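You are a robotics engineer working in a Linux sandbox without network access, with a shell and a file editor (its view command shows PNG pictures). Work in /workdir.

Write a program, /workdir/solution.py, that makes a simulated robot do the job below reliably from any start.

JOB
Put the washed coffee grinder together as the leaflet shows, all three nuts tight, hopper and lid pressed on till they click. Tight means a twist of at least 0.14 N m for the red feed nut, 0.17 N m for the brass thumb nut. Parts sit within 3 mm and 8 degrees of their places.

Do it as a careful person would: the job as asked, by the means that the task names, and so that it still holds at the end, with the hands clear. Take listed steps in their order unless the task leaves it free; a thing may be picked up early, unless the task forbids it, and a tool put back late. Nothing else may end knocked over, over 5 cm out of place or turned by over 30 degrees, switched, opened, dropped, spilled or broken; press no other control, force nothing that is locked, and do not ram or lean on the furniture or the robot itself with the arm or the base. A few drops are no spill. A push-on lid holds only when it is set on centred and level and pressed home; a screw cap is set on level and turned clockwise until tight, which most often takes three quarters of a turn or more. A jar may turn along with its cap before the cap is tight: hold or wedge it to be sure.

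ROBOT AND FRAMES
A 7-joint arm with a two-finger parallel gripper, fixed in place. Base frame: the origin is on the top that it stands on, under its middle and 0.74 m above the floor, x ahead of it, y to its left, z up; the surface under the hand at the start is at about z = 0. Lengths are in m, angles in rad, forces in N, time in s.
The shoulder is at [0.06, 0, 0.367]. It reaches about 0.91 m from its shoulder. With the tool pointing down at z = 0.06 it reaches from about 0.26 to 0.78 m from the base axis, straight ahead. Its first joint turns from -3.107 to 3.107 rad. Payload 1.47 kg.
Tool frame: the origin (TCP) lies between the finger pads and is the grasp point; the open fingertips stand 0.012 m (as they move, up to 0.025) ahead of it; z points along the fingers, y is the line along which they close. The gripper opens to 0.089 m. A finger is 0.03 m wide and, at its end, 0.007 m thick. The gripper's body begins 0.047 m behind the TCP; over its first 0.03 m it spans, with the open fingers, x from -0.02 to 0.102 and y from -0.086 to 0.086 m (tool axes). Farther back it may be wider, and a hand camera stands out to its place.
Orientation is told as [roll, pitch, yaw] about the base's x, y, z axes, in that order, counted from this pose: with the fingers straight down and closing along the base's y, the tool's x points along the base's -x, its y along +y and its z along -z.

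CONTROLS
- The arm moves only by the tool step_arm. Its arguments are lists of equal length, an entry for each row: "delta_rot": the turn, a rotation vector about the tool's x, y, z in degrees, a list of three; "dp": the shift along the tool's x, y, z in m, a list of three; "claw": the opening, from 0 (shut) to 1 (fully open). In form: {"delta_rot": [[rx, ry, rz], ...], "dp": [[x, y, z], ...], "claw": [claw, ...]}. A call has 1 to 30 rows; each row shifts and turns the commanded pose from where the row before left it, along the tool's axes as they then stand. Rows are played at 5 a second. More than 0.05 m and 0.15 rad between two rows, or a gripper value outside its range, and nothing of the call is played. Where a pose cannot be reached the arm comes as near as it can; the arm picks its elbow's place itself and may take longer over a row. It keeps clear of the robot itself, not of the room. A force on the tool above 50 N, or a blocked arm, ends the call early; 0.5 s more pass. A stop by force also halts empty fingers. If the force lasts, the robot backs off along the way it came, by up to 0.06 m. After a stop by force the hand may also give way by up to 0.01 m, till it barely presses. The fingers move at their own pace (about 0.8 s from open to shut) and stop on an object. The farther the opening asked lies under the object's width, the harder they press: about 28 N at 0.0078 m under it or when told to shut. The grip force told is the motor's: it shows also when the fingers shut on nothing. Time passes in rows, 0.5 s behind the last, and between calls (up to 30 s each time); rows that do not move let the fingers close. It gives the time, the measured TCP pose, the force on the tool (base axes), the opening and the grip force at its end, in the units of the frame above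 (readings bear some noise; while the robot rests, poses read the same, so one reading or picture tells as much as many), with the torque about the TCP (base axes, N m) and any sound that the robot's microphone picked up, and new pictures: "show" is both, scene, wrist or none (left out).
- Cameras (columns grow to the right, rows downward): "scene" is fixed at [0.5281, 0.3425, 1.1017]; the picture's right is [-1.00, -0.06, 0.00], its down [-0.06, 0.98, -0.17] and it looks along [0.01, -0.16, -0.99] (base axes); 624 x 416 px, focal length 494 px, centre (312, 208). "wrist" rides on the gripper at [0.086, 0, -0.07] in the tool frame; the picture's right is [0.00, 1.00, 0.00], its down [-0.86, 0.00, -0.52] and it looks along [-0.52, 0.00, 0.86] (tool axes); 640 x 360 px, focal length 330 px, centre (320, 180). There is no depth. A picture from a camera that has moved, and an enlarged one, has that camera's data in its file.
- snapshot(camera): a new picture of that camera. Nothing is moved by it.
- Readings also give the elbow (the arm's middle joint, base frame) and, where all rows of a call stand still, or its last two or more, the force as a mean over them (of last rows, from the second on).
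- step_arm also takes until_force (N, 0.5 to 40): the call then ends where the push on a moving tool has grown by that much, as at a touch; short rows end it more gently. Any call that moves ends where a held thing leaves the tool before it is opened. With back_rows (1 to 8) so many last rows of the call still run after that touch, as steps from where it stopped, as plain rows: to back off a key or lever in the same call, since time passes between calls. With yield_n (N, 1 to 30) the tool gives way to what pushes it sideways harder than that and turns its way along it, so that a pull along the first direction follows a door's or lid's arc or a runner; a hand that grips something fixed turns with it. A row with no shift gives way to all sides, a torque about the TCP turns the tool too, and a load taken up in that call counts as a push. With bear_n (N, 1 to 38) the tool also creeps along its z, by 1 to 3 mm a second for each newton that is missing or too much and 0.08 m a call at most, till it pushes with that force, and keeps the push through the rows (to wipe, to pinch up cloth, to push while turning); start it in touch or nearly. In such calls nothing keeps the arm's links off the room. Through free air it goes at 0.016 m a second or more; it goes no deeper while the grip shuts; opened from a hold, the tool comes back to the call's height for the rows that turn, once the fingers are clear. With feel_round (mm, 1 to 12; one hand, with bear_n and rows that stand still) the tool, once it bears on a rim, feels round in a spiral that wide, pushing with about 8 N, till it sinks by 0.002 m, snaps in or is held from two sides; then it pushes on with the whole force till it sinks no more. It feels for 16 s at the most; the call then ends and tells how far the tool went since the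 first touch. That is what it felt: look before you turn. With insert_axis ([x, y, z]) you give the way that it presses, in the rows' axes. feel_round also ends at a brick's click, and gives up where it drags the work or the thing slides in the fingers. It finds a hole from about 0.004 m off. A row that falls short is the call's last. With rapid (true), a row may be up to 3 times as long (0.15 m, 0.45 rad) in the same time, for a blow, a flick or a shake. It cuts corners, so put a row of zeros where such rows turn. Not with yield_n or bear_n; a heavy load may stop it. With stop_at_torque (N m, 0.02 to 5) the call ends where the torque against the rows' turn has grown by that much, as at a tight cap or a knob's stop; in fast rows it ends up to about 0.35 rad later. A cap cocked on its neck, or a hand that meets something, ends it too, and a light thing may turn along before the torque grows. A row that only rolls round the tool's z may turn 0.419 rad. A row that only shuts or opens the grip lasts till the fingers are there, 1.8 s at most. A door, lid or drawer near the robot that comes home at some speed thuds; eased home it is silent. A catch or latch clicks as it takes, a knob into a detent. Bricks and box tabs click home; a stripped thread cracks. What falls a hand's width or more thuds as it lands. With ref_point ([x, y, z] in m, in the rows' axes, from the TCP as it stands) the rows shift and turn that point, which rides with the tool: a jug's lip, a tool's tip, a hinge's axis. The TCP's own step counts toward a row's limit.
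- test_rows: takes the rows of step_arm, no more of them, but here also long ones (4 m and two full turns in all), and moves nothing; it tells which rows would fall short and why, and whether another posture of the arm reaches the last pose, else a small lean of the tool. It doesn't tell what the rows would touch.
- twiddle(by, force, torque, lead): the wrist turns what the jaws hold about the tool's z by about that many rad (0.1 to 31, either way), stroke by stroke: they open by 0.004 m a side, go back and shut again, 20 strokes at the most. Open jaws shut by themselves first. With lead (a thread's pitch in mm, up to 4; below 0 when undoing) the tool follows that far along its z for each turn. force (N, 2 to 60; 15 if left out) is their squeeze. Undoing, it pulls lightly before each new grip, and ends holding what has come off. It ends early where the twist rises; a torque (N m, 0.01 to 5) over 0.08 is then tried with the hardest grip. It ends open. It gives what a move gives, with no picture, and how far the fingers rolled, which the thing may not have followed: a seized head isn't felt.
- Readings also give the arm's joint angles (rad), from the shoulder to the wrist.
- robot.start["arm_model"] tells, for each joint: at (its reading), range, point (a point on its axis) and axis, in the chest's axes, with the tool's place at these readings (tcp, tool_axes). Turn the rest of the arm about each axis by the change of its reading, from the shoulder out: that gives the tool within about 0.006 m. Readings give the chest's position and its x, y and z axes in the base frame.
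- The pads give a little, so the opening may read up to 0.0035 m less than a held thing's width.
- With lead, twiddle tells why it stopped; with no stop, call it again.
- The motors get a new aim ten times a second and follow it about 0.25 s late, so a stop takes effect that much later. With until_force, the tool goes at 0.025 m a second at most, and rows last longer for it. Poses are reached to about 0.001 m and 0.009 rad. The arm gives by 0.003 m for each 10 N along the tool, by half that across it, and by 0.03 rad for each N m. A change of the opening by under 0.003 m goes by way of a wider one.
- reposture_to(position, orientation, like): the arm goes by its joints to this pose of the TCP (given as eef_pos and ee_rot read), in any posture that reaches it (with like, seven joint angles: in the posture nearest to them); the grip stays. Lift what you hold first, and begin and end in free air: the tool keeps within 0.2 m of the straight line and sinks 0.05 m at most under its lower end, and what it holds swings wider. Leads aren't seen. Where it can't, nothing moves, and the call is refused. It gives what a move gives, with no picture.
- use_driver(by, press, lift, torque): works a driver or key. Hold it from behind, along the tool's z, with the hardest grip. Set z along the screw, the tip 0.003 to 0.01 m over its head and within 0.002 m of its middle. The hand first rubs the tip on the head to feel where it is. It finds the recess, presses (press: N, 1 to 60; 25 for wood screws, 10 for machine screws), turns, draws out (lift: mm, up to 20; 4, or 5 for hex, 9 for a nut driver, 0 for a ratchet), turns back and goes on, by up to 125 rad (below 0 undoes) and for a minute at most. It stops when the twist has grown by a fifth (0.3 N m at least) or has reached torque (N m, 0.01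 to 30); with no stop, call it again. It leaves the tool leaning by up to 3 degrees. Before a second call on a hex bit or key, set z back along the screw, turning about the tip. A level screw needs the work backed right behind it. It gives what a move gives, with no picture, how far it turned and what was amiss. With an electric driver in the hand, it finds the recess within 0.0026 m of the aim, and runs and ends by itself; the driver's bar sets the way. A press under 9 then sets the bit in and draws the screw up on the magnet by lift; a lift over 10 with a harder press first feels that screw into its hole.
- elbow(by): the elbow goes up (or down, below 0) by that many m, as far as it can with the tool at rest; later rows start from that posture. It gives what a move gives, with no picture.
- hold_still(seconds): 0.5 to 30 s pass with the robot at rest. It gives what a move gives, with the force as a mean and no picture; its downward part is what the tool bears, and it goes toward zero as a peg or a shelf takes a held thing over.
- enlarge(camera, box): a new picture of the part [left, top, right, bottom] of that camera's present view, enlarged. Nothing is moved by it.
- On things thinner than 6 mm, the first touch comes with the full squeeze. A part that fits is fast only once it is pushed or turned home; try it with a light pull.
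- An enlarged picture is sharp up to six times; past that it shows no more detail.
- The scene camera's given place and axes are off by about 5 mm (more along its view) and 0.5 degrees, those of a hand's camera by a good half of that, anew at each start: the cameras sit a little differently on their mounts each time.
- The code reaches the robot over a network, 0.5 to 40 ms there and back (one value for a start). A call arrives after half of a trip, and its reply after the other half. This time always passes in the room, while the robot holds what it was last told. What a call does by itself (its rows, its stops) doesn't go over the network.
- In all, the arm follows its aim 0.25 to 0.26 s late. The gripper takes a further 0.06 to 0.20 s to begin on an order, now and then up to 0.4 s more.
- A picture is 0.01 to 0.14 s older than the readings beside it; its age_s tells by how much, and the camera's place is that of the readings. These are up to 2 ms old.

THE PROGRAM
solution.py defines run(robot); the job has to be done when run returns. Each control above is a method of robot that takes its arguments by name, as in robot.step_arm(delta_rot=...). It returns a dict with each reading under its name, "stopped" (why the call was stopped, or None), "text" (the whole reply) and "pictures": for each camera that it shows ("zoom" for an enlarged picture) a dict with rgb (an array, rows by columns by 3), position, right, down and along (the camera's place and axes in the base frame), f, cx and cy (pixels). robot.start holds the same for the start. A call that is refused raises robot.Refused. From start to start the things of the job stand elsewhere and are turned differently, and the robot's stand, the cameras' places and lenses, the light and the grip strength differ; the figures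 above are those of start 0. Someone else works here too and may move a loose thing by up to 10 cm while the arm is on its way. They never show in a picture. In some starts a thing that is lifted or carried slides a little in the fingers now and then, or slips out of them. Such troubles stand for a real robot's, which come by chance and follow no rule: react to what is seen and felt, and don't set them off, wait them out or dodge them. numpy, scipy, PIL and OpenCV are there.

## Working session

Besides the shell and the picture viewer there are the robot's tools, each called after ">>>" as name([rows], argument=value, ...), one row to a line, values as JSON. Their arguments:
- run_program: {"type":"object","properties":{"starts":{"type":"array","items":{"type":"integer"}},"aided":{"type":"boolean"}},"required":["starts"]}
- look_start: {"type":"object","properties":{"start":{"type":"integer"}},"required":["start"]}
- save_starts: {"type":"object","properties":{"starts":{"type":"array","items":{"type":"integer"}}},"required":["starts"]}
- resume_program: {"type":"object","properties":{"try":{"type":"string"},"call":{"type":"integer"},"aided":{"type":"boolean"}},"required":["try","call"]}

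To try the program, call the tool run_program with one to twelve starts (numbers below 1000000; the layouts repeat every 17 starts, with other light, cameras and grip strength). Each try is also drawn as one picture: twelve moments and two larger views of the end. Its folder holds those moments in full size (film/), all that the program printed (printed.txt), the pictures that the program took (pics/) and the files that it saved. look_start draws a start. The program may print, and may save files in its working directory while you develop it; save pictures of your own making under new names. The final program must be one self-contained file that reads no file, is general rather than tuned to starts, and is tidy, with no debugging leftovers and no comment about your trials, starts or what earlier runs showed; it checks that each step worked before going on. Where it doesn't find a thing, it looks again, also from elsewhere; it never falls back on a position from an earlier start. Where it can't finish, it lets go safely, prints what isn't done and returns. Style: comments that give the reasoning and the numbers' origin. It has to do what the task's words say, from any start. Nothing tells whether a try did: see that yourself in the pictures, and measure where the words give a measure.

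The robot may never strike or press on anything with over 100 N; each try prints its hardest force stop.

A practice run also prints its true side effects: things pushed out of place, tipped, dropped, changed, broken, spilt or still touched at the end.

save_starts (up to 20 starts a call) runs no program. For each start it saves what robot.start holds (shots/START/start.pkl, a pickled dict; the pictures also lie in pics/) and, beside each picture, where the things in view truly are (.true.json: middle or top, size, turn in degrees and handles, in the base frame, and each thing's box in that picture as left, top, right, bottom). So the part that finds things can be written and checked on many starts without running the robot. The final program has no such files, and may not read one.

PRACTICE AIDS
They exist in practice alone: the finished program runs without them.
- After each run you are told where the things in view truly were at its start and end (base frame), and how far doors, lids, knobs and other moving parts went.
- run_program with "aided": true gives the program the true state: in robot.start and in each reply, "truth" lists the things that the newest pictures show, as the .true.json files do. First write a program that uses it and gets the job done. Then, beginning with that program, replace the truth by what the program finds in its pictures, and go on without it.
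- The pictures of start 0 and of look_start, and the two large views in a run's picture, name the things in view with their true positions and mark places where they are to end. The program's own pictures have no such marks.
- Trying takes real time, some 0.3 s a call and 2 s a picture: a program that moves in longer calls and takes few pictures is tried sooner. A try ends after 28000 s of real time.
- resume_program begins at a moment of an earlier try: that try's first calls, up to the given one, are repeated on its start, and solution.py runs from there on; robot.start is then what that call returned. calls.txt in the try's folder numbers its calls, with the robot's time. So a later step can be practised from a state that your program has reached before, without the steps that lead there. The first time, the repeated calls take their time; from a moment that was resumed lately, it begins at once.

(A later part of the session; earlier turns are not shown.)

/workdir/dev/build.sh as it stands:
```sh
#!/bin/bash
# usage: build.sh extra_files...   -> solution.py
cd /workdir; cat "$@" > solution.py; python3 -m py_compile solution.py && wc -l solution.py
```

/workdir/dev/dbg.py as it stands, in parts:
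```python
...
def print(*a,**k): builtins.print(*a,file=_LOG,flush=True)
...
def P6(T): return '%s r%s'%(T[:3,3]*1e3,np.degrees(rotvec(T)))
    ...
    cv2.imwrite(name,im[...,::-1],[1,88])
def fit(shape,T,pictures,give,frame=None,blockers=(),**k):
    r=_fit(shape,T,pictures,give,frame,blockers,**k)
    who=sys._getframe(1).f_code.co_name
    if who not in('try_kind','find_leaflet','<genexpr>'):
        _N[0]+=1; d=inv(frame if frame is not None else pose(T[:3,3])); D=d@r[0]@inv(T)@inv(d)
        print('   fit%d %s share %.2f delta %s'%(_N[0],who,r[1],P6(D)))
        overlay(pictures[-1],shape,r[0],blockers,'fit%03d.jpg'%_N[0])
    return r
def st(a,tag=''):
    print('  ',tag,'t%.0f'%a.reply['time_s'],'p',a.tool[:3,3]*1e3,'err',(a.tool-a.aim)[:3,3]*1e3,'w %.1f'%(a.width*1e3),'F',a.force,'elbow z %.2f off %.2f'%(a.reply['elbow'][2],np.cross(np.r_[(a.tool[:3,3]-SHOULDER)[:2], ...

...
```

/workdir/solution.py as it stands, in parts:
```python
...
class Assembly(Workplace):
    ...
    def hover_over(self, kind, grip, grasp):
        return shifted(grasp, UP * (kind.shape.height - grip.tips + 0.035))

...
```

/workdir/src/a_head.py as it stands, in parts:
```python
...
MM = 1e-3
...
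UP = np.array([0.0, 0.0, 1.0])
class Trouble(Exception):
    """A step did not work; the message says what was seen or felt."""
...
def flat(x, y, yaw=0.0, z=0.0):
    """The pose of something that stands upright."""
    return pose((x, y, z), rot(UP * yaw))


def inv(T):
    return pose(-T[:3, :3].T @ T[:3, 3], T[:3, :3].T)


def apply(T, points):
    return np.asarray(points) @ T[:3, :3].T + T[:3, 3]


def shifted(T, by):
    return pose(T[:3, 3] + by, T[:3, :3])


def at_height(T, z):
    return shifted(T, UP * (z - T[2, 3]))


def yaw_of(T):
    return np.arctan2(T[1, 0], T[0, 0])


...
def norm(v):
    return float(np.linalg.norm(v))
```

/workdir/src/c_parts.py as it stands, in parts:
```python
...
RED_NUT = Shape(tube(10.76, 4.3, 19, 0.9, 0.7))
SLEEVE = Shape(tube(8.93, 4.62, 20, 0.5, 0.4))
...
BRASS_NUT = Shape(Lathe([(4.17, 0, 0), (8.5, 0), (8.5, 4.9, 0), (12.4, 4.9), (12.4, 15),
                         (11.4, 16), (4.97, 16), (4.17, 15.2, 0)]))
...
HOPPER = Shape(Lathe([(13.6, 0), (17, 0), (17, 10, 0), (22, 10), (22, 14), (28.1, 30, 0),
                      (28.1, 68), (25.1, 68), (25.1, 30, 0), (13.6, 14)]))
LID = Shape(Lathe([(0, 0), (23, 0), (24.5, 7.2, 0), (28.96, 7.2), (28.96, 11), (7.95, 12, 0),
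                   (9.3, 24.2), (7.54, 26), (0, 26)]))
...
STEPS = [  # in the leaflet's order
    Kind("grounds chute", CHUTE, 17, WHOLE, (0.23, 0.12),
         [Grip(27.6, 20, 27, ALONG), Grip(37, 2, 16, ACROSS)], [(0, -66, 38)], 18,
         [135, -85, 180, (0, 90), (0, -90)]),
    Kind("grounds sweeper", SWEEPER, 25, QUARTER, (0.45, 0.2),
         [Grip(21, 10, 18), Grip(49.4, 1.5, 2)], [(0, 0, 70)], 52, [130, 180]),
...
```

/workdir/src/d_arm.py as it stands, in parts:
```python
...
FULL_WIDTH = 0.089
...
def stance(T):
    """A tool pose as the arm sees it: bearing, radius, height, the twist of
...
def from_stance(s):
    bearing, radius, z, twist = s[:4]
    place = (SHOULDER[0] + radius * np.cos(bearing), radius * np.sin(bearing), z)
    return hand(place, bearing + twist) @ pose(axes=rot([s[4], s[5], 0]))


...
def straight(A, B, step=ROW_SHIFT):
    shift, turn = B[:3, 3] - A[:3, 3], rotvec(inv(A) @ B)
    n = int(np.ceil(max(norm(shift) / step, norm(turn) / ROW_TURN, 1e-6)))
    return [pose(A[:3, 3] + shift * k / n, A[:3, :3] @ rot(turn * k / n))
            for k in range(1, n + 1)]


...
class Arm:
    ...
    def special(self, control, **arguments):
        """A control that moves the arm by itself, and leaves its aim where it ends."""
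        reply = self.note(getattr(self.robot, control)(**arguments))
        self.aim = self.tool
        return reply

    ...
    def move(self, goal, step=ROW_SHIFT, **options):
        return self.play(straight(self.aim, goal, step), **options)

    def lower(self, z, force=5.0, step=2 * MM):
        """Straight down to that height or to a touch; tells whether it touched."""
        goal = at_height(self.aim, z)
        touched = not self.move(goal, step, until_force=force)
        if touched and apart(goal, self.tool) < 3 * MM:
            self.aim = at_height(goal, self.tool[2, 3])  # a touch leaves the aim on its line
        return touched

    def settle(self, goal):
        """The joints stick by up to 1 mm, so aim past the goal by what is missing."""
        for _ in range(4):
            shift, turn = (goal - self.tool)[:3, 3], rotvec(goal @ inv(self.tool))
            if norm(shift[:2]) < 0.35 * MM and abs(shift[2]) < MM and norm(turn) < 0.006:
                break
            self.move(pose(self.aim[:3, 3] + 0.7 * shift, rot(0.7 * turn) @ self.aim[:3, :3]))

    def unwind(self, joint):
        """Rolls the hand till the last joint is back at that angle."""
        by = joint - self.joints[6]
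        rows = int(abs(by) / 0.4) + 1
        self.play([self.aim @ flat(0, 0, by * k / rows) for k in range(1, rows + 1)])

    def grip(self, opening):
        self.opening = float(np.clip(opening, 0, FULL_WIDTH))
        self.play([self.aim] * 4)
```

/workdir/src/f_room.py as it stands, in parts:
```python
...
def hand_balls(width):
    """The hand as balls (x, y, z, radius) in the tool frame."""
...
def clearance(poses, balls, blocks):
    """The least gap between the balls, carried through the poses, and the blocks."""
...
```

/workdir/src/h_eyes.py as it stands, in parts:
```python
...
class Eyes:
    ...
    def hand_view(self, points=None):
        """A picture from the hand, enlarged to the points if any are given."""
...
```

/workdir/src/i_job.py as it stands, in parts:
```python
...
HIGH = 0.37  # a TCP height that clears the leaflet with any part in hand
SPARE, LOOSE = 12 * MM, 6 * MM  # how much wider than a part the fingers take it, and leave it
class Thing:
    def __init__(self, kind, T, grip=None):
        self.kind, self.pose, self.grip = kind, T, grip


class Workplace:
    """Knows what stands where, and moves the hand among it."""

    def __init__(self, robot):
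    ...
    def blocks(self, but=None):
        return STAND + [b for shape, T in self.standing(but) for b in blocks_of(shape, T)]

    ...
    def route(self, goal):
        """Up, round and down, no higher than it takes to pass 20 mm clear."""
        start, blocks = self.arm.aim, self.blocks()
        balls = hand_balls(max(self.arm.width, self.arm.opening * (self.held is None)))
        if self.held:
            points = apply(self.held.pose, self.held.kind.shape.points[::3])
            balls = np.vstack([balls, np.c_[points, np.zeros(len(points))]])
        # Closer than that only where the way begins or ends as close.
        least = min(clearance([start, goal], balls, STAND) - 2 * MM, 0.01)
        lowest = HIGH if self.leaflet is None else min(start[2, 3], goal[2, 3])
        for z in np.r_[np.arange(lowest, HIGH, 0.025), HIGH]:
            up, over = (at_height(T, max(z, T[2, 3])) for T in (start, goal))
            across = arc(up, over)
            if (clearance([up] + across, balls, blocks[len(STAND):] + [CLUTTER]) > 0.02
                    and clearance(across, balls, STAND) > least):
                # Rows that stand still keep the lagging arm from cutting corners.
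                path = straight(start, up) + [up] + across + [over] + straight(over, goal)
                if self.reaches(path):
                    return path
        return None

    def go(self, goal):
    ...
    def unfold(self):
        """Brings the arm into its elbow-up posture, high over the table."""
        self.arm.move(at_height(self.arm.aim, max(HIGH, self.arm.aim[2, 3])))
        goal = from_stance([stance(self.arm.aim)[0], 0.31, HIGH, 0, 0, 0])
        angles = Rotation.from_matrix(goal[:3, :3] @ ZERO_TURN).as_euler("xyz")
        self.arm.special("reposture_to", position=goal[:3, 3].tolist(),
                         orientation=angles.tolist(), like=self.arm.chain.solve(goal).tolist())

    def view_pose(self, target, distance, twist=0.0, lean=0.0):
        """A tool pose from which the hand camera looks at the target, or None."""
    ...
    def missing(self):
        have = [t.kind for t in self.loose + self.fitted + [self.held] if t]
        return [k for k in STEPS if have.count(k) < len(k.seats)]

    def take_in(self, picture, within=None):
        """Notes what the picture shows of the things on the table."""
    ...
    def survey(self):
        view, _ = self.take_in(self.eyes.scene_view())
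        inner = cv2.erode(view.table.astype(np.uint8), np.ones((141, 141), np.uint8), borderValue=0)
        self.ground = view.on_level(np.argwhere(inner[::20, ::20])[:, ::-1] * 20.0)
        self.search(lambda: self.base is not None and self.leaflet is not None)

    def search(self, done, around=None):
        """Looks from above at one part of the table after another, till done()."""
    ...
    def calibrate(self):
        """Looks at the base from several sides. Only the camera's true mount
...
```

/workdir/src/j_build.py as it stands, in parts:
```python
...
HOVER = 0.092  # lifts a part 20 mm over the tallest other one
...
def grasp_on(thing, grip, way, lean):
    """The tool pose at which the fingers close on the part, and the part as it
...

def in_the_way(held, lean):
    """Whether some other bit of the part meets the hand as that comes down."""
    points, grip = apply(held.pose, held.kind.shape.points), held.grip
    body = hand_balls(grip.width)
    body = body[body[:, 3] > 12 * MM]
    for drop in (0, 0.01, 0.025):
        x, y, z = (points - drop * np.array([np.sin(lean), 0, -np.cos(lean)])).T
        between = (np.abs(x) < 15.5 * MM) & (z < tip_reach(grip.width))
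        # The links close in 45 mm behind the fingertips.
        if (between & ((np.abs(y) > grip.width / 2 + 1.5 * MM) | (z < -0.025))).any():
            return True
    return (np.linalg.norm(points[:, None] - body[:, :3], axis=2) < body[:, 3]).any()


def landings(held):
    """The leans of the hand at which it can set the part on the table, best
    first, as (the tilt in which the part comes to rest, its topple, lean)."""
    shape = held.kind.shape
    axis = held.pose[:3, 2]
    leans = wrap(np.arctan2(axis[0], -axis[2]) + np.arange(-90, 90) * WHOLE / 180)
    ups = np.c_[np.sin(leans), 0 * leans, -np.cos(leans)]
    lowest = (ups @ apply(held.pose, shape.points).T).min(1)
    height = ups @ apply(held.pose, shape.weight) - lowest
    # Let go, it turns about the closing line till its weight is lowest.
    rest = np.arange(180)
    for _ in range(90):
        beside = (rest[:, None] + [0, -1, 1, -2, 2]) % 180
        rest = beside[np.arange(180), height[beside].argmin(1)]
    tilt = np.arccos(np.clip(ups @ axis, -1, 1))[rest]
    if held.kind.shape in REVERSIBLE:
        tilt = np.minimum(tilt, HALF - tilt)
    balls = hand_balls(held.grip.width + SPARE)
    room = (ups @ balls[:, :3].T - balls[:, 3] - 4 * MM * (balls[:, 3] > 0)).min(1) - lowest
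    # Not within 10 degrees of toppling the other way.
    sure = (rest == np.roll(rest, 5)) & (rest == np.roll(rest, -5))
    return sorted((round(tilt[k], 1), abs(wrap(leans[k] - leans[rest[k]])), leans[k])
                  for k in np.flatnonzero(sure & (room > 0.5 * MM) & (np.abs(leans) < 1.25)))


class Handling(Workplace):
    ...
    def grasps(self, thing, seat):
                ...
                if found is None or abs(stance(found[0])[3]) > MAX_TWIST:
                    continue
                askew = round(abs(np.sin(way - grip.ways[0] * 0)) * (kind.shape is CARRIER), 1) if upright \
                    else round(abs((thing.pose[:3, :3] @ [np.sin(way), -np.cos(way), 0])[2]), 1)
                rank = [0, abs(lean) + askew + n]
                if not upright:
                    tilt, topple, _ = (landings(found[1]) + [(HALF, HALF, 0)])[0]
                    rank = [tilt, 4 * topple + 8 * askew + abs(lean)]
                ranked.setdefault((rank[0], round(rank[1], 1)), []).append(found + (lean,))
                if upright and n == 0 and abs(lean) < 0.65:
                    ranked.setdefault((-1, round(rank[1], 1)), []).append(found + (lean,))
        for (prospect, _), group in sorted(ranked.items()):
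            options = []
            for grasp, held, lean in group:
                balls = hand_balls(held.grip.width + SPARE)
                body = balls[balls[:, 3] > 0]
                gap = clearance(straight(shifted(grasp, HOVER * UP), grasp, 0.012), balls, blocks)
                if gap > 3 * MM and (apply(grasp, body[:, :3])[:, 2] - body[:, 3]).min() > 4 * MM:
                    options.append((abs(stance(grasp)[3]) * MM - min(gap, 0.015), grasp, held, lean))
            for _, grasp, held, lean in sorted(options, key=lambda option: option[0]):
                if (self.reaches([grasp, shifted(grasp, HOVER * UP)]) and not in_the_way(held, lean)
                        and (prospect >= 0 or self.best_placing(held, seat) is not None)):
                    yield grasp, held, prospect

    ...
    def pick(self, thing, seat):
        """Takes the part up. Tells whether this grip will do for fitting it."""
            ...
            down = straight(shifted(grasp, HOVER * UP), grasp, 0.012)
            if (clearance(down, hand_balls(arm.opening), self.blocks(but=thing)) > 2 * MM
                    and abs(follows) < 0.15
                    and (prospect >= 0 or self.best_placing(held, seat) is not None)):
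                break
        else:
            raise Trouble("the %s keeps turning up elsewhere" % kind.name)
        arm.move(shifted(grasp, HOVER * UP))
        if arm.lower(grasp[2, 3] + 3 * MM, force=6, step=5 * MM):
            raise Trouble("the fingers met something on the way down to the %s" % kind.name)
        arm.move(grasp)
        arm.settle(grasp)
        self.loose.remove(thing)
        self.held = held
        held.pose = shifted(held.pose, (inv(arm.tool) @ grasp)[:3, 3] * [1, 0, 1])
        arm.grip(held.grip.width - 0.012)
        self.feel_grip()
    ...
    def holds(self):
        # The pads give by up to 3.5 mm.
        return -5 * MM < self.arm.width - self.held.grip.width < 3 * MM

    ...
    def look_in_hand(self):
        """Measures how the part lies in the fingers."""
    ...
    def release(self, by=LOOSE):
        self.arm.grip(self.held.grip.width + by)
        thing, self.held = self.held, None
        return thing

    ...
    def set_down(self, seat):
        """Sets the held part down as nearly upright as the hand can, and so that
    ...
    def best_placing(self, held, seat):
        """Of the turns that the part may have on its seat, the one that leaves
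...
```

View /tmp/a.png

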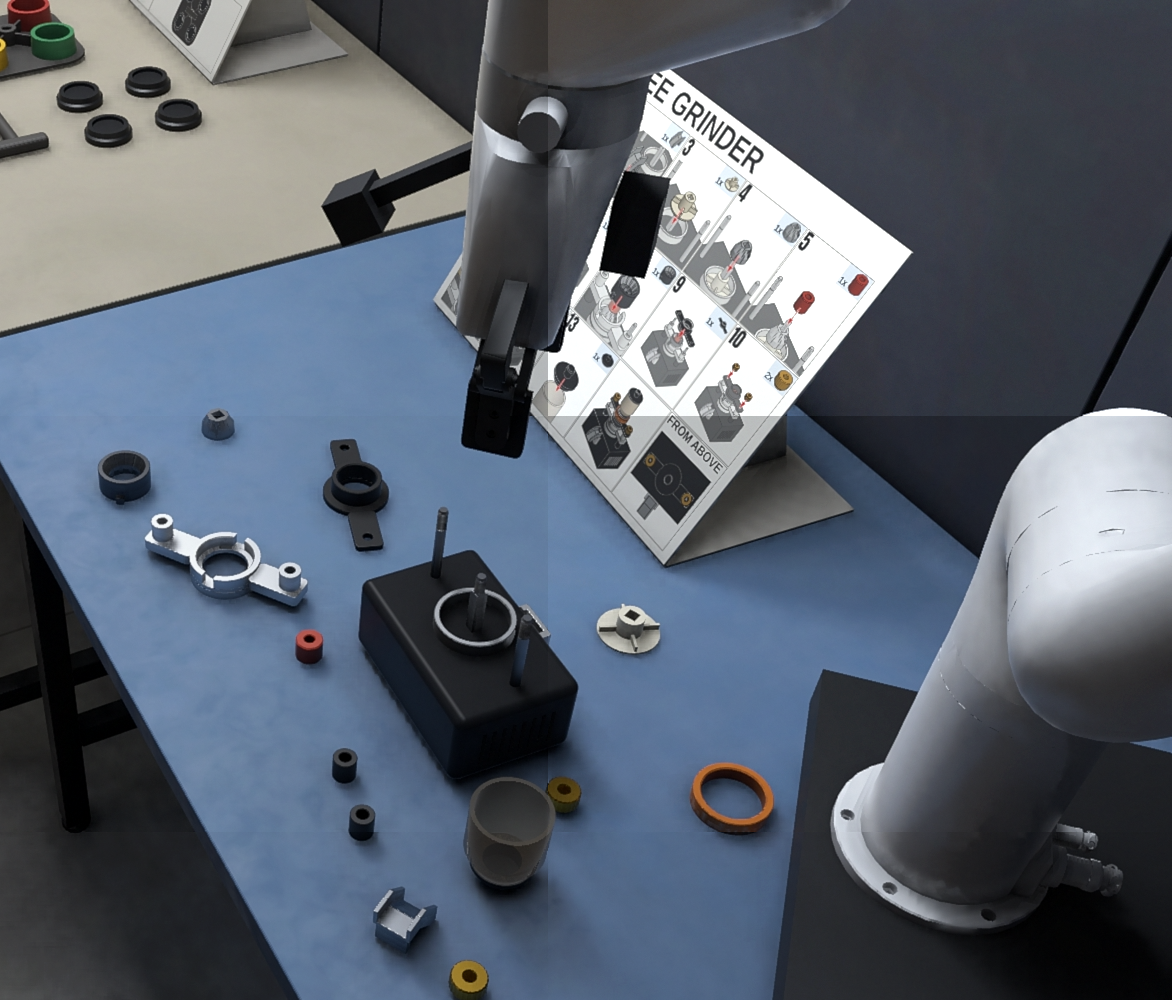

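```bash
cd /workdir; python3 - <<'E'
def sub(f,a,b):
    s=open(f).read(); assert a in s,(f,a); open(f,'w').write(s.replace(a,b))
f='src/j_build.py'
sub(f,'''def in_the_way(held, lean):''','''def hover_over(grasp):
    """Where the hand comes from: along its fingers, but at most 30 degrees aslant."""
    aside = grasp[:3, 2] * [1, 1, 0]
    slant = min(np.arcsin(norm(aside)), 0.5)
    return shifted(grasp, HOVER * (UP - np.tan(slant) * aside / max(norm(aside), 1e-9)))


def in_the_way(held, grasp):''')
sub(f,'''    for drop in (0, 0.01, 0.025):
        x, y, z = (points - drop * np.array([np.sin(lean), 0, -np.cos(lean)])).T
''','''    for share in (0, 0.1, 0.25):
        x, y, z = (points - share * (inv(grasp) @ hover_over(grasp))[:3, 3]).T
''')
sub(f,"shifted(grasp, HOVER * UP)","hover_over(grasp)")
sub(f,"in_the_way(held, lean)","in_the_way(held, grasp)")
sub(f,"found + (lean,)","found")
sub(f,"grasp, held, lean","grasp, held")
sub(f,'''                balls = hand_balls(held.grip.width + SPARE)
                body = balls[balls[:, 3] > 0]
                gap = clearance(straight(hover_over(grasp), grasp, 0.012), balls, blocks)
''','''                balls = hand_balls(held.grip.width + SPARE)
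                body = balls[balls[:, 3] > 0]
                gap = room_for(grasp, held, blocks)
''')
sub(f,'''def landings(held):''','''def room_for(grasp, held, blocks):
    """The least gap as the hand comes in, and as it goes out with the part."""
    way = straight(hover_over(grasp), grasp, 0.012)
    return min(clearance(way, hand_balls(held.grip.width + SPARE), blocks),
               clearance(way[:-1], held.balls(), blocks) + 2 * MM)


def landings(held):''')
sub(f,'''            down = straight(hover_over(grasp), grasp, 0.012)
            if (clearance(down, hand_balls(arm.opening), self.blocks(but=thing)) > 2 * MM
                    and abs(follows) < 0.15
''','''            if (room_for(grasp, held, self.blocks(but=thing)) > 2 * MM and abs(follows) < 0.15
''')
sub(f,'''        if arm.lower(grasp[2, 3] + 3 * MM, force=6, step=5 * MM):''','''        if not arm.move(shifted(grasp, 3 * MM * UP), step=5 * MM, until_force=6):''')
f='src/i_job.py'
sub(f,'''        self.kind, self.pose, self.grip = kind, T, grip
''','''        self.kind, self.pose, self.grip = kind, T, grip

    def balls(self):
        points = apply(self.pose, self.kind.shape.points[::3])
        return np.c_[points, np.zeros(len(points))]
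''')
sub(f,'''            points = apply(self.held.pose, self.held.kind.shape.points[::3])
            balls = np.vstack([balls, np.c_[points, np.zeros(len(points))]])
''','''            balls = np.vstack([balls, self.held.balls()])
''')
E
cat > src/k_fit.py <<'E'

# ---------------------------------------------------------------- fitting

PITCH = 1.25  # mm; the threads are M8


class Assembly(Handling):
    """Fits the parts one by one."""

    def goal_for(self, place, over=0.0):
        """The tool pose that has the held part that high over its place."""
        return shifted(self.base @ place @ inv(self.held.pose), UP * over)

    def bring(self, seat):
        """Brings the held part just over its stud, shaft or socket. Returns its place."""
        kind, arm = self.held.kind, self.arm
        place = self.best_placing(self.held, seat)
        if place is None:
            raise Trouble("the %s cannot go on from this grip" % kind.name)
        self.go(self.goal_for(place, kind.entry + 0.025))
        self.look_in_hand()
        arm.move(self.goal_for(place, kind.entry + 2 * MM), step=0.01)
        arm.settle(self.goal_for(place, kind.entry + 2 * MM))
        return place

    def slide_on(self, place):
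        """Lowers the held part as far as it goes. Returns how high over its place it is."""
        arm, goal, stuck = self.arm, self.goal_for(place), 0
        while stuck < 2:
            before = arm.tool[2, 3]
            arm.lower(goal[2, 3] - 4 * MM, force=6 + 3 * stuck)
            if arm.tool[2, 3] - goal[2, 3] < 1.2 * MM:
                break
            # Rubbing feels like a touch too, so straighten up and go on.
            stuck = stuck + 1 if before - arm.tool[2, 3] < MM else 0
            arm.settle(at_height(goal, arm.tool[2, 3]))
        return arm.tool[2, 3] - goal[2, 3]

E
cat > dev/x_first.py <<'E'
def run(robot):
    j=Assembly(robot); a=j.arm
    j.unfold(); j.survey(); print('base',P6(j.base),'missing',[k.name for k in j.missing()]); j.calibrate(); print('base',P6(j.base),'mount',P6(inv(j.eyes.told)@j.eyes.mount),j.eyes.scene_error*1e3)
    part=lambda tag='':print('   part',tag,P6(inv(j.base)@a.tool@j.held.pose),'F',a.force)
    for kind in STEPS:
        for seat in kind.seats:
          for attempt in range(4):
           try:
            print(kind.name)
            if not [t for t in j.loose if t.kind is kind]: j.search(lambda:[t for t in j.loose if t.kind is kind])
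            t=[t for t in j.loose if t.kind is kind][0]
            if kind.shape is HOPPER:
                pics=[]
                for tw,le in ((0,0),(0,.5),(1.3,-.2),(-1.3,.2),(2.2,-.4),(-2.2,-.3)):
                    g=j.view_pose(apply(t.pose,(0,0,.03)),.21,tw,le)
                    if g is not None and j.route(g): j.go(g); p=j.eyes.hand_view(apply(t.pose,HOPPER.points)); pics.append((p.rgb,p.camera,p.f,p.centre))
                pickle.dump((t.pose,pics),open('hopper.pkl','wb'))
            while not j.pick(t,seat): st(a,'relay'); t=j.set_down(seat)
            st(a,'picked'); print('   in hand',P6(j.held.pose))
            place=j.bring(seat); z=j.goal_for(place)[2,3]
            gap=j.slide_on(place); part('gap %.1f'%(gap*1e3))
            if kind.shape in(HOPPER,LID):
                for f in (10,15,20,28,35):
                    a.lower(a.tool[2,3]-0.012,f,MM); part('press %d'%f)
            else: a.lower(z-0.012,8); part()
            q7=a.joints[6]
            if kind.shape in (RED_NUT,BRASS_NUT):
                if abs(stance(a.tool)[5])>.05:
                    T=a.tool@j.held.pose; a.grip(j.held.grip.width+SPARE); g,h=grasp_on(Thing(kind,flat(*(j.base@place)[:2,3],yaw_of(a.tool),T[2,3])),j.held.grip,0,0); a.move(g); a.settle(g); j.held=h
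                for k in range(6):
                    r=a.special('twiddle',by=25,force=15,torque=0.22,lead=1.25); part(str(r['wrist_torque']))
                    if r['stopped'] or abs(r['fingers rolled'])<12 or len(r['text'].split('\n'))>14: print(r['text']); break
                a.opening=a.width
            th=j.release(); th.pose=place; j.fitted.append(th); a.move(shifted(a.aim,UP*(kind.shape.height+0.03 if kind.shape is not SLEEVE else .08)),step=0.02)
            if abs(q7-a.joints[6])>.3: a.unwind(q7)
            j.eyes.hand_view(apply(j.base@place,kind.shape.points)); break
           except Trouble as e:
            print('TROUBLE',e)
            if j.held and j.holds(): raise
            if j.held:
                p=a.tool[:3,3]*[1,1,0]; j.held=None; a.grip(FULL_WIDTH); a.move(shifted(a.aim,.03*UP))
                g=j.view_pose(p,.3,0,.3) 
                if g is not None: j.go(g); j.take_in(j.eyes.hand_view())
                print('  dropped at',p,'truth',[t for t in robot.snapshot(camera='scene').get('truth',[]) if t['name']==kind.name])
    j.go(from_stance([stance(a.aim)[0],0.3,HIGH,0,0,0])); robot.snapshot(camera='scene')
E
export OMP_NUM_THREADS=1; (python3 dev/t_plan.py 1 4 11 15 > /tmp/o1 2>&1 &  python3 dev/t_plan.py 12 10 13 > /tmp/o2 2>&1; wait); cat /tmp/o1 /tmp/o2; dev/build.sh src/*.py dev/dbg.py dev/x_first.py
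```

```text
1 8s RELAY chute(r0.15 lean -0.4 tw -1.4), burr(r0.78 lean 0.4 tw 0.1)
4 6s RELAY chute(r0.27 lean 0.0 tw 0.3), sleeve(r0.13 lean -0.4 tw 1.0)
11 15s chute(r0.15 lean -0.5 tw 0.5), RELAY sweeper(r0.83 lean 0.7 tw 0.1), carrier(r0.79 lean 0.6 tw -0.7), burr(r0.72 lean 0.1 tw 0.0)
15 10s RELAY chute(r0.37 lean -0.1 tw 0.7), burr(r0.75 lean 0.2 tw -0.0), burr(r0.77 lean 0.3 tw -0.1), nut(r0.21 lean -0.1 tw -0.3), lid(r0.15 lean -0.3 tw 0.1)
12 8s ring(r0.14 lean -0.5 tw 1.0), lid(r0.20 lean -0.2 tw -0.9)
10 19s RELAY chute(r0.21 lean -0.1 tw -1.0), nut(r0.76 lean 0.3 tw 0.0), RELAY burr(r0.83 lean 0.7 tw 0.0), nut(r0.19 lean -0.2 tw 0.7), lid(r0.21 lean -0.1 tw -0.1)
13 13s nut(r0.83 lean 0.6 tw -0.0), burr(r0.83 lean 0.6 tw -0.1), hopper(r0.19 lean -0.1 tw -0.1)
1622 solution.py
```

>>> run_program(starts=[0,4,12])

```text
start 0: the program crashed; ended at 55 s after 37 calls; force stops 0; side effects: none; picture: runs/014_start0/film.png
truly, at the start (base frame, m): grinder base middle [0.371, 0.076, 0.068], turned 91.0 degrees; grounds sweeper middle [0.544, 0.2, 0.01], turned 5.0 degrees; cone burr middle [0.615, 0.178, 0.009], turned -43.0 degrees; spacer sleeve middle [0.458, 0.223, 0.01], turned -65.0 degrees; spacer sleeve middle [0.366, 0.218, 0.01], turned -15.0 degrees; burr carrier middle [0.507, 0.041, 0.017], turned 107.0 degrees; ring burr middle [0.842, 0.0, 0.011], turned 112.0 degrees; throat plate middle [0.681, 0.007, 0.011], turned 109.0 degrees; orange scale ring middle [0.444, -0.115, 0.007], turned -146.0 degrees; grounds chute middle [0.409, -0.041, 0.016], turned 111.0 degrees; red feed nut middle [0.691, 0.17, 0.01], turned 111.0 degrees; brass thumb nut middle [0.219, 0.128, 0.008], turned -148.0 degrees; brass thumb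 nut middle [0.204, -0.045, 0.008], turned 1.0 degrees; bean hopper middle [0.203, 0.299, 0.034], turned -81.0 degrees; grinder lid middle [0.294, 0.217, 0.013], turned -6.0 degrees; leaflet middle [0.733, -0.214, 0.133], turned -176.0 degrees
truly, at the end (base frame, m): grinder base middle [0.371, 0.076, 0.068], turned 91.0 degrees; grounds sweeper middle [0.544, 0.2, 0.01], turned 5.0 degrees; cone burr middle [0.615, 0.178, 0.009], turned -43.0 degrees; spacer sleeve middle [0.458, 0.223, 0.01], turned -65.0 degrees; spacer sleeve middle [0.366, 0.218, 0.01], turned -15.0 degrees; burr carrier middle [0.507, 0.041, 0.017], turned 107.0 degrees; ring burr middle [0.842, 0.0, 0.011], turned 112.0 degrees; throat plate middle [0.681, 0.007, 0.011], turned 109.0 degrees; orange scale ring middle [0.444, -0.115, 0.007], turned -146.0 degrees; grounds chute middle [0.409, -0.041, 0.016], turned 111.0 degrees; red feed nut middle [0.691, 0.17, 0.01], turned 111.0 degrees; brass thumb nut middle [0.219, 0.128, 0.008], turned -148.0 degrees; brass thumb nut middle [0.204, -0.045, 0.008], turned 1.0 degrees; bean hopper middle [0.203, 0.299, 0.034], turned -81.0 degrees; grinder lid middle [0.294, 0.217, 0.013], turned -6.0 degrees; leaflet middle [0.733, -0.214, 0.133], turned -176.0 degrees
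Traceback (most recent call last):
  File "solution.py", line 1595, in run
    while not j.pick(t,seat): st(a,'relay'); t=j.set_down(seat)
              ~~~~~~^^^^^^^^
  File "solution.py", line 1387, in pick
    if not self.measure(thing):
           ~~~~~~~~~~~~^^^^^^^
  File "solution.py", line 1369, in measure
    T, share, _ = max((fit(shape, T @ flat(0, 0, turn), [picture], give, None, picture.fingers, MM)
                  ~~~^^^^^^^^^^^^^^^^^^^^^^^^^^^^^^^^^^^^^^^^^^^^^^^^^^^^^^^^^^^^^^^^^^^^^^^^^^^^^^
  File "solution.py", line 1369, in <genexpr>
    T, share, _ = max((fit(shape, T @ flat(0, 0, turn), [picture], give, None, picture.fingers, MM)
                       ~~~^^^^^^^^^^^^^^^^^^^^^^^^^^^^^^^^^^^^^^^^^^^^^^^^^^^^^^^^^^^^^^^^^^^^^^^^^
TypeError: fit() takes from 4 to 6 positional arguments but 7 were given

start 4: the program crashed; ended at 56 s after 38 calls; force stops 0; side effects: none; picture: runs/014_start4/film.png
truly, at the start (base frame, m): grinder base middle [0.339, -0.092, 0.068], turned 104.0 degrees; grounds sweeper middle [0.396, -0.247, 0.01], turned 108.0 degrees; cone burr middle [0.577, -0.086, 0.009], turned 33.0 degrees; spacer sleeve middle [0.365, 0.077, 0.01], turned 135.0 degrees; spacer sleeve middle [0.179, -0.041, 0.01], turned -81.0 degrees; burr carrier middle [0.57, -0.228, 0.017], turned 129.0 degrees; ring burr middle [0.469, -0.329, 0.011], turned 149.0 degrees; throat plate middle [0.638, -0.385, 0.011], turned 24.0 degrees; orange scale ring middle [0.532, 0.025, 0.007], turned 41.0 degrees; grounds chute middle [0.249, 0.198, 0.016], turned -27.0 degrees; red feed nut middle [0.662, -0.224, 0.01], turned 175.0 degrees; brass thumb nut middle [0.157, 0.286, 0.008], turned -55.0 degrees; brass thumb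 nut middle [0.332, 0.197, 0.008], turned -137.0 degrees; bean hopper middle [0.417, 0.152, 0.034], turned -173.0 degrees; grinder lid middle [0.292, 0.134, 0.013], turned 80.0 degrees; leaflet middle [0.383, -0.501, 0.133], turned 132.0 degrees
truly, at the end (base frame, m): grinder base middle [0.339, -0.092, 0.068], turned 104.0 degrees; grounds sweeper middle [0.396, -0.247, 0.01], turned 108.0 degrees; cone burr middle [0.577, -0.086, 0.009], turned 33.0 degrees; spacer sleeve middle [0.365, 0.077, 0.01], turned 135.0 degrees; spacer sleeve middle [0.179, -0.041, 0.01], turned -81.0 degrees; burr carrier middle [0.57, -0.228, 0.017], turned 129.0 degrees; ring burr middle [0.469, -0.329, 0.011], turned 149.0 degrees; throat plate middle [0.638, -0.385, 0.011], turned 24.0 degrees; orange scale ring middle [0.532, 0.025, 0.007], turned 41.0 degrees; grounds chute middle [0.249, 0.198, 0.016], turned -27.0 degrees; red feed nut middle [0.662, -0.224, 0.01], turned 175.0 degrees; brass thumb nut middle [0.157, 0.286, 0.008], turned -55.0 degrees; brass thumb nut middle [0.332, 0.197, 0.008], turned -137.0 degrees; bean hopper middle [0.417, 0.152, 0.034], turned -173.0 degrees; grinder lid middle [0.292, 0.134, 0.013], turned 80.0 degrees
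Traceback (most recent call last):
  File "solution.py", line 1595, in run
    while not j.pick(t,seat): st(a,'relay'); t=j.set_down(seat)
              ~~~~~~^^^^^^^^
  File "solution.py", line 1387, in pick
    if not self.measure(thing):
           ~~~~~~~~~~~~^^^^^^^
  File "solution.py", line 1369, in measure
    T, share, _ = max((fit(shape, T @ flat(0, 0, turn), [picture], give, None, picture.fingers, MM)
                  ~~~^^^^^^^^^^^^^^^^^^^^^^^^^^^^^^^^^^^^^^^^^^^^^^^^^^^^^^^^^^^^^^^^^^^^^^^^^^^^^^
  File "solution.py", line 1369, in <genexpr>
    T, share, _ = max((fit(shape, T @ flat(0, 0, turn), [picture], give, None, picture.fingers, MM)
                       ~~~^^^^^^^^^^^^^^^^^^^^^^^^^^^^^^^^^^^^^^^^^^^^^^^^^^^^^^^^^^^^^^^^^^^^^^^^^
TypeError: fit() takes from 4 to 6 positional arguments but 7 were given

start 12: the program crashed; ended at 79 s after 47 calls; force stops 0; side effects: none; picture: runs/014_start12/film.png
truly, at the start (base frame, m): grinder base middle [0.375, -0.121, 0.068], turned -48.0 degrees; grounds sweeper middle [0.268, -0.224, 0.01], turned 68.0 degrees; cone burr middle [0.666, -0.356, 0.009], turned -37.0 degrees; spacer sleeve middle [0.439, -0.01, 0.01], turned 106.0 degrees; spacer sleeve middle [0.413, 0.035, 0.01], turned 153.0 degrees; burr carrier middle [0.593, -0.178, 0.017], turned -10.0 degrees; ring burr middle [0.716, -0.255, 0.011], turned -166.0 degrees; throat plate middle [0.521, -0.311, 0.011], turned 117.0 degrees; orange scale ring middle [0.171, -0.078, 0.007], turned -157.0 degrees; grounds chute middle [0.363, 0.101, 0.016], turned -15.0 degrees; red feed nut middle [0.5, -0.115, 0.01], turned -63.0 degrees; brass thumb nut middle [0.312, 0.132, 0.008], turned 47.0 degrees; brass thumb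 nut middle [0.285, -0.038, 0.008], turned -45.0 degrees; bean hopper middle [0.313, 0.034, 0.034], turned 167.0 degrees; grinder lid middle [0.169, 0.167, 0.013], turned 157.0 degrees
truly, at the end (base frame, m): grinder base middle [0.375, -0.121, 0.068], turned -48.0 degrees; grounds sweeper middle [0.268, -0.224, 0.01], turned 68.0 degrees; cone burr middle [0.666, -0.356, 0.009], turned -37.0 degrees; spacer sleeve middle [0.439, -0.01, 0.01], turned 106.0 degrees; spacer sleeve middle [0.413, 0.035, 0.01], turned 153.0 degrees; burr carrier middle [0.593, -0.178, 0.017], turned -10.0 degrees; ring burr middle [0.716, -0.255, 0.011], turned -166.0 degrees; throat plate middle [0.521, -0.311, 0.011], turned 117.0 degrees; orange scale ring middle [0.171, -0.078, 0.007], turned -157.0 degrees; grounds chute middle [0.363, 0.101, 0.016], turned -15.0 degrees; red feed nut middle [0.5, -0.115, 0.01], turned -63.0 degrees; brass thumb nut middle [0.312, 0.132, 0.008], turned 47.0 degrees; brass thumb nut middle [0.285, -0.038, 0.008], turned -45.0 degrees; bean hopper middle [0.313, 0.034, 0.034], turned 167.0 degrees; grinder lid middle [0.169, 0.167, 0.013], turned 157.0 degrees
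Traceback (most recent call last):
  File "solution.py", line 1595, in run
    while not j.pick(t,seat): st(a,'relay'); t=j.set_down(seat)
              ~~~~~~^^^^^^^^
  File "solution.py", line 1387, in pick
    if not self.measure(thing):
           ~~~~~~~~~~~~^^^^^^^
  File "solution.py", line 1369, in measure
    T, share, _ = max((fit(shape, T @ flat(0, 0, turn), [picture], give, None, picture.fingers, MM)
                  ~~~^^^^^^^^^^^^^^^^^^^^^^^^^^^^^^^^^^^^^^^^^^^^^^^^^^^^^^^^^^^^^^^^^^^^^^^^^^^^^^
  File "solution.py", line 1369, in <genexpr>
    T, share, _ = max((fit(shape, T @ flat(0, 0, turn), [picture], give, None, picture.fingers, MM)
                       ~~~^^^^^^^^^^^^^^^^^^^^^^^^^^^^^^^^^^^^^^^^^^^^^^^^^^^^^^^^^^^^^^^^^^^^^^^^^
TypeError: fit() takes from 4 to 6 positional arguments but 7 were given
```

```bash
cd /workdir/runs/; for s in 0 4 12; do echo == $s; sed -n '/^red feed/,$p' 014_start$s/log.txt | grep -v "touch $" | grep -v "^chest\|^elbow\|^ee_rot\|^joint\|^force\|^time_s\|in hand\|picked\|^eef\|^wrist\|^width\|^grip\|^mean" | cut -c1-200 | head -90; done
```

```text
== 0
== 4
== 12
```

```bash
cd /workdir; sed -i 's/^def fit(shape,T,pictures,give,frame=None,blockers=(),\*\*k):/def fit(shape,T,pictures,give,frame=None,blockers=(),*a,**k):/; s/r=_fit(shape,T,pictures,give,frame,blockers,\*\*k)/r=_fit(shape,T,pictures,give,frame,blockers,*a,**k)/' dev/dbg.py; dev/build.sh src/*.py dev/dbg.py dev/x_first.py; python3 -c "import pyflakes"
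```

```text
1622 solution.py
Traceback (most recent call last):
  File "<string>", line 1, in <module>
    import pyflakes
ModuleNotFoundError: No module named 'pyflakes'
```

>>> run_program(starts=[4,12])

```text
start 4: the program ran to its end; ended at 1137 s after 511 calls; force stops 1, the hardest at 53 N; side effects: none; picture: runs/015_start4/film.png
truly, at the start (base frame, m): grinder base middle [0.339, -0.092, 0.068], turned 104.0 degrees; grounds sweeper middle [0.396, -0.247, 0.01], turned 108.0 degrees; cone burr middle [0.577, -0.086, 0.009], turned 33.0 degrees; spacer sleeve middle [0.365, 0.077, 0.01], turned 135.0 degrees; spacer sleeve middle [0.179, -0.041, 0.01], turned -81.0 degrees; burr carrier middle [0.57, -0.228, 0.017], turned 129.0 degrees; ring burr middle [0.469, -0.329, 0.011], turned 149.0 degrees; throat plate middle [0.638, -0.385, 0.011], turned 24.0 degrees; orange scale ring middle [0.532, 0.025, 0.007], turned 41.0 degrees; grounds chute middle [0.249, 0.198, 0.016], turned -27.0 degrees; red feed nut middle [0.662, -0.224, 0.01], turned 175.0 degrees; brass thumb nut middle [0.157, 0.286, 0.008], turned -55.0 degrees; brass thumb nut middle [0.332, 0.197, 0.008], turned -137.0 degrees; bean hopper middle [0.417, 0.152, 0.034], turned -173.0 degrees; grinder lid middle [0.292, 0.134, 0.013], turned 80.0 degrees; leaflet middle [0.383, -0.501, 0.133], turned 132.0 degrees
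truly, at the end (base frame, m): grinder base middle [0.339, -0.092, 0.068], turned 104.0 degrees; spacer sleeve middle [0.323, -0.035, 0.08], turned -98.0 degrees; burr carrier middle [0.337, -0.093, 0.099], turned 104.0 degrees; throat plate middle [0.338, -0.093, 0.127], turned 104.0 degrees; orange scale ring middle [0.337, -0.093, 0.129], turned 26.0 degrees; grounds chute middle [0.402, -0.077, 0.054], turned 104.0 degrees; brass thumb nut middle [0.352, -0.151, 0.13], turned 133.0 degrees; brass thumb nut middle [0.323, -0.035, 0.13], turned 95.0 degrees; bean hopper middle [0.338, -0.093, 0.163], turned 142.0 degrees; grinder lid middle [0.338, -0.093, 0.203], turned 35.0 degrees

start 12: the program ran to its end; ended at 971 s after 499 calls; force stops 1, the hardest at 51 N; side effects: none; picture: runs/015_start12/film.png
truly, at the start (base frame, m): grinder base middle [0.375, -0.121, 0.068], turned -48.0 degrees; grounds sweeper middle [0.268, -0.224, 0.01], turned 68.0 degrees; cone burr middle [0.666, -0.356, 0.009], turned -37.0 degrees; spacer sleeve middle [0.439, -0.01, 0.01], turned 106.0 degrees; spacer sleeve middle [0.413, 0.035, 0.01], turned 153.0 degrees; burr carrier middle [0.593, -0.178, 0.017], turned -10.0 degrees; ring burr middle [0.716, -0.255, 0.011], turned -166.0 degrees; throat plate middle [0.521, -0.311, 0.011], turned 117.0 degrees; orange scale ring middle [0.171, -0.078, 0.007], turned -157.0 degrees; grounds chute middle [0.363, 0.101, 0.016], turned -15.0 degrees; red feed nut middle [0.5, -0.115, 0.01], turned -63.0 degrees; brass thumb nut middle [0.312, 0.132, 0.008], turned 47.0 degrees; brass thumb nut middle [0.285, -0.038, 0.008], turned -45.0 degrees; bean hopper middle [0.313, 0.034, 0.034], turned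 167.0 degrees; grinder lid middle [0.169, 0.167, 0.013], turned 157.0 degrees
truly, at the end (base frame, m): grinder base middle [0.375, -0.12, 0.068], turned -48.0 degrees; spacer sleeve middle [0.336, -0.075, 0.08], turned 148.0 degrees; burr carrier middle [0.376, -0.119, 0.099], turned -48.0 degrees; ring burr middle [0.376, -0.119, 0.105], turned 131.0 degrees; throat plate middle [0.376, -0.12, 0.127], turned 132.0 degrees; orange scale ring middle [0.171, -0.078, 0.007], turned -157.0 degrees; grounds chute middle [0.326, -0.164, 0.054], turned -48.0 degrees; brass thumb nut middle [0.336, -0.075, 0.131], turned -9.0 degrees; brass thumb nut middle [0.285, -0.038, 0.008], turned -45.0 degrees; bean hopper middle [0.376, -0.12, 0.163], turned 139.0 degrees; grinder lid middle [0.376, -0.12, 0.203], turned 141.0 degrees
```

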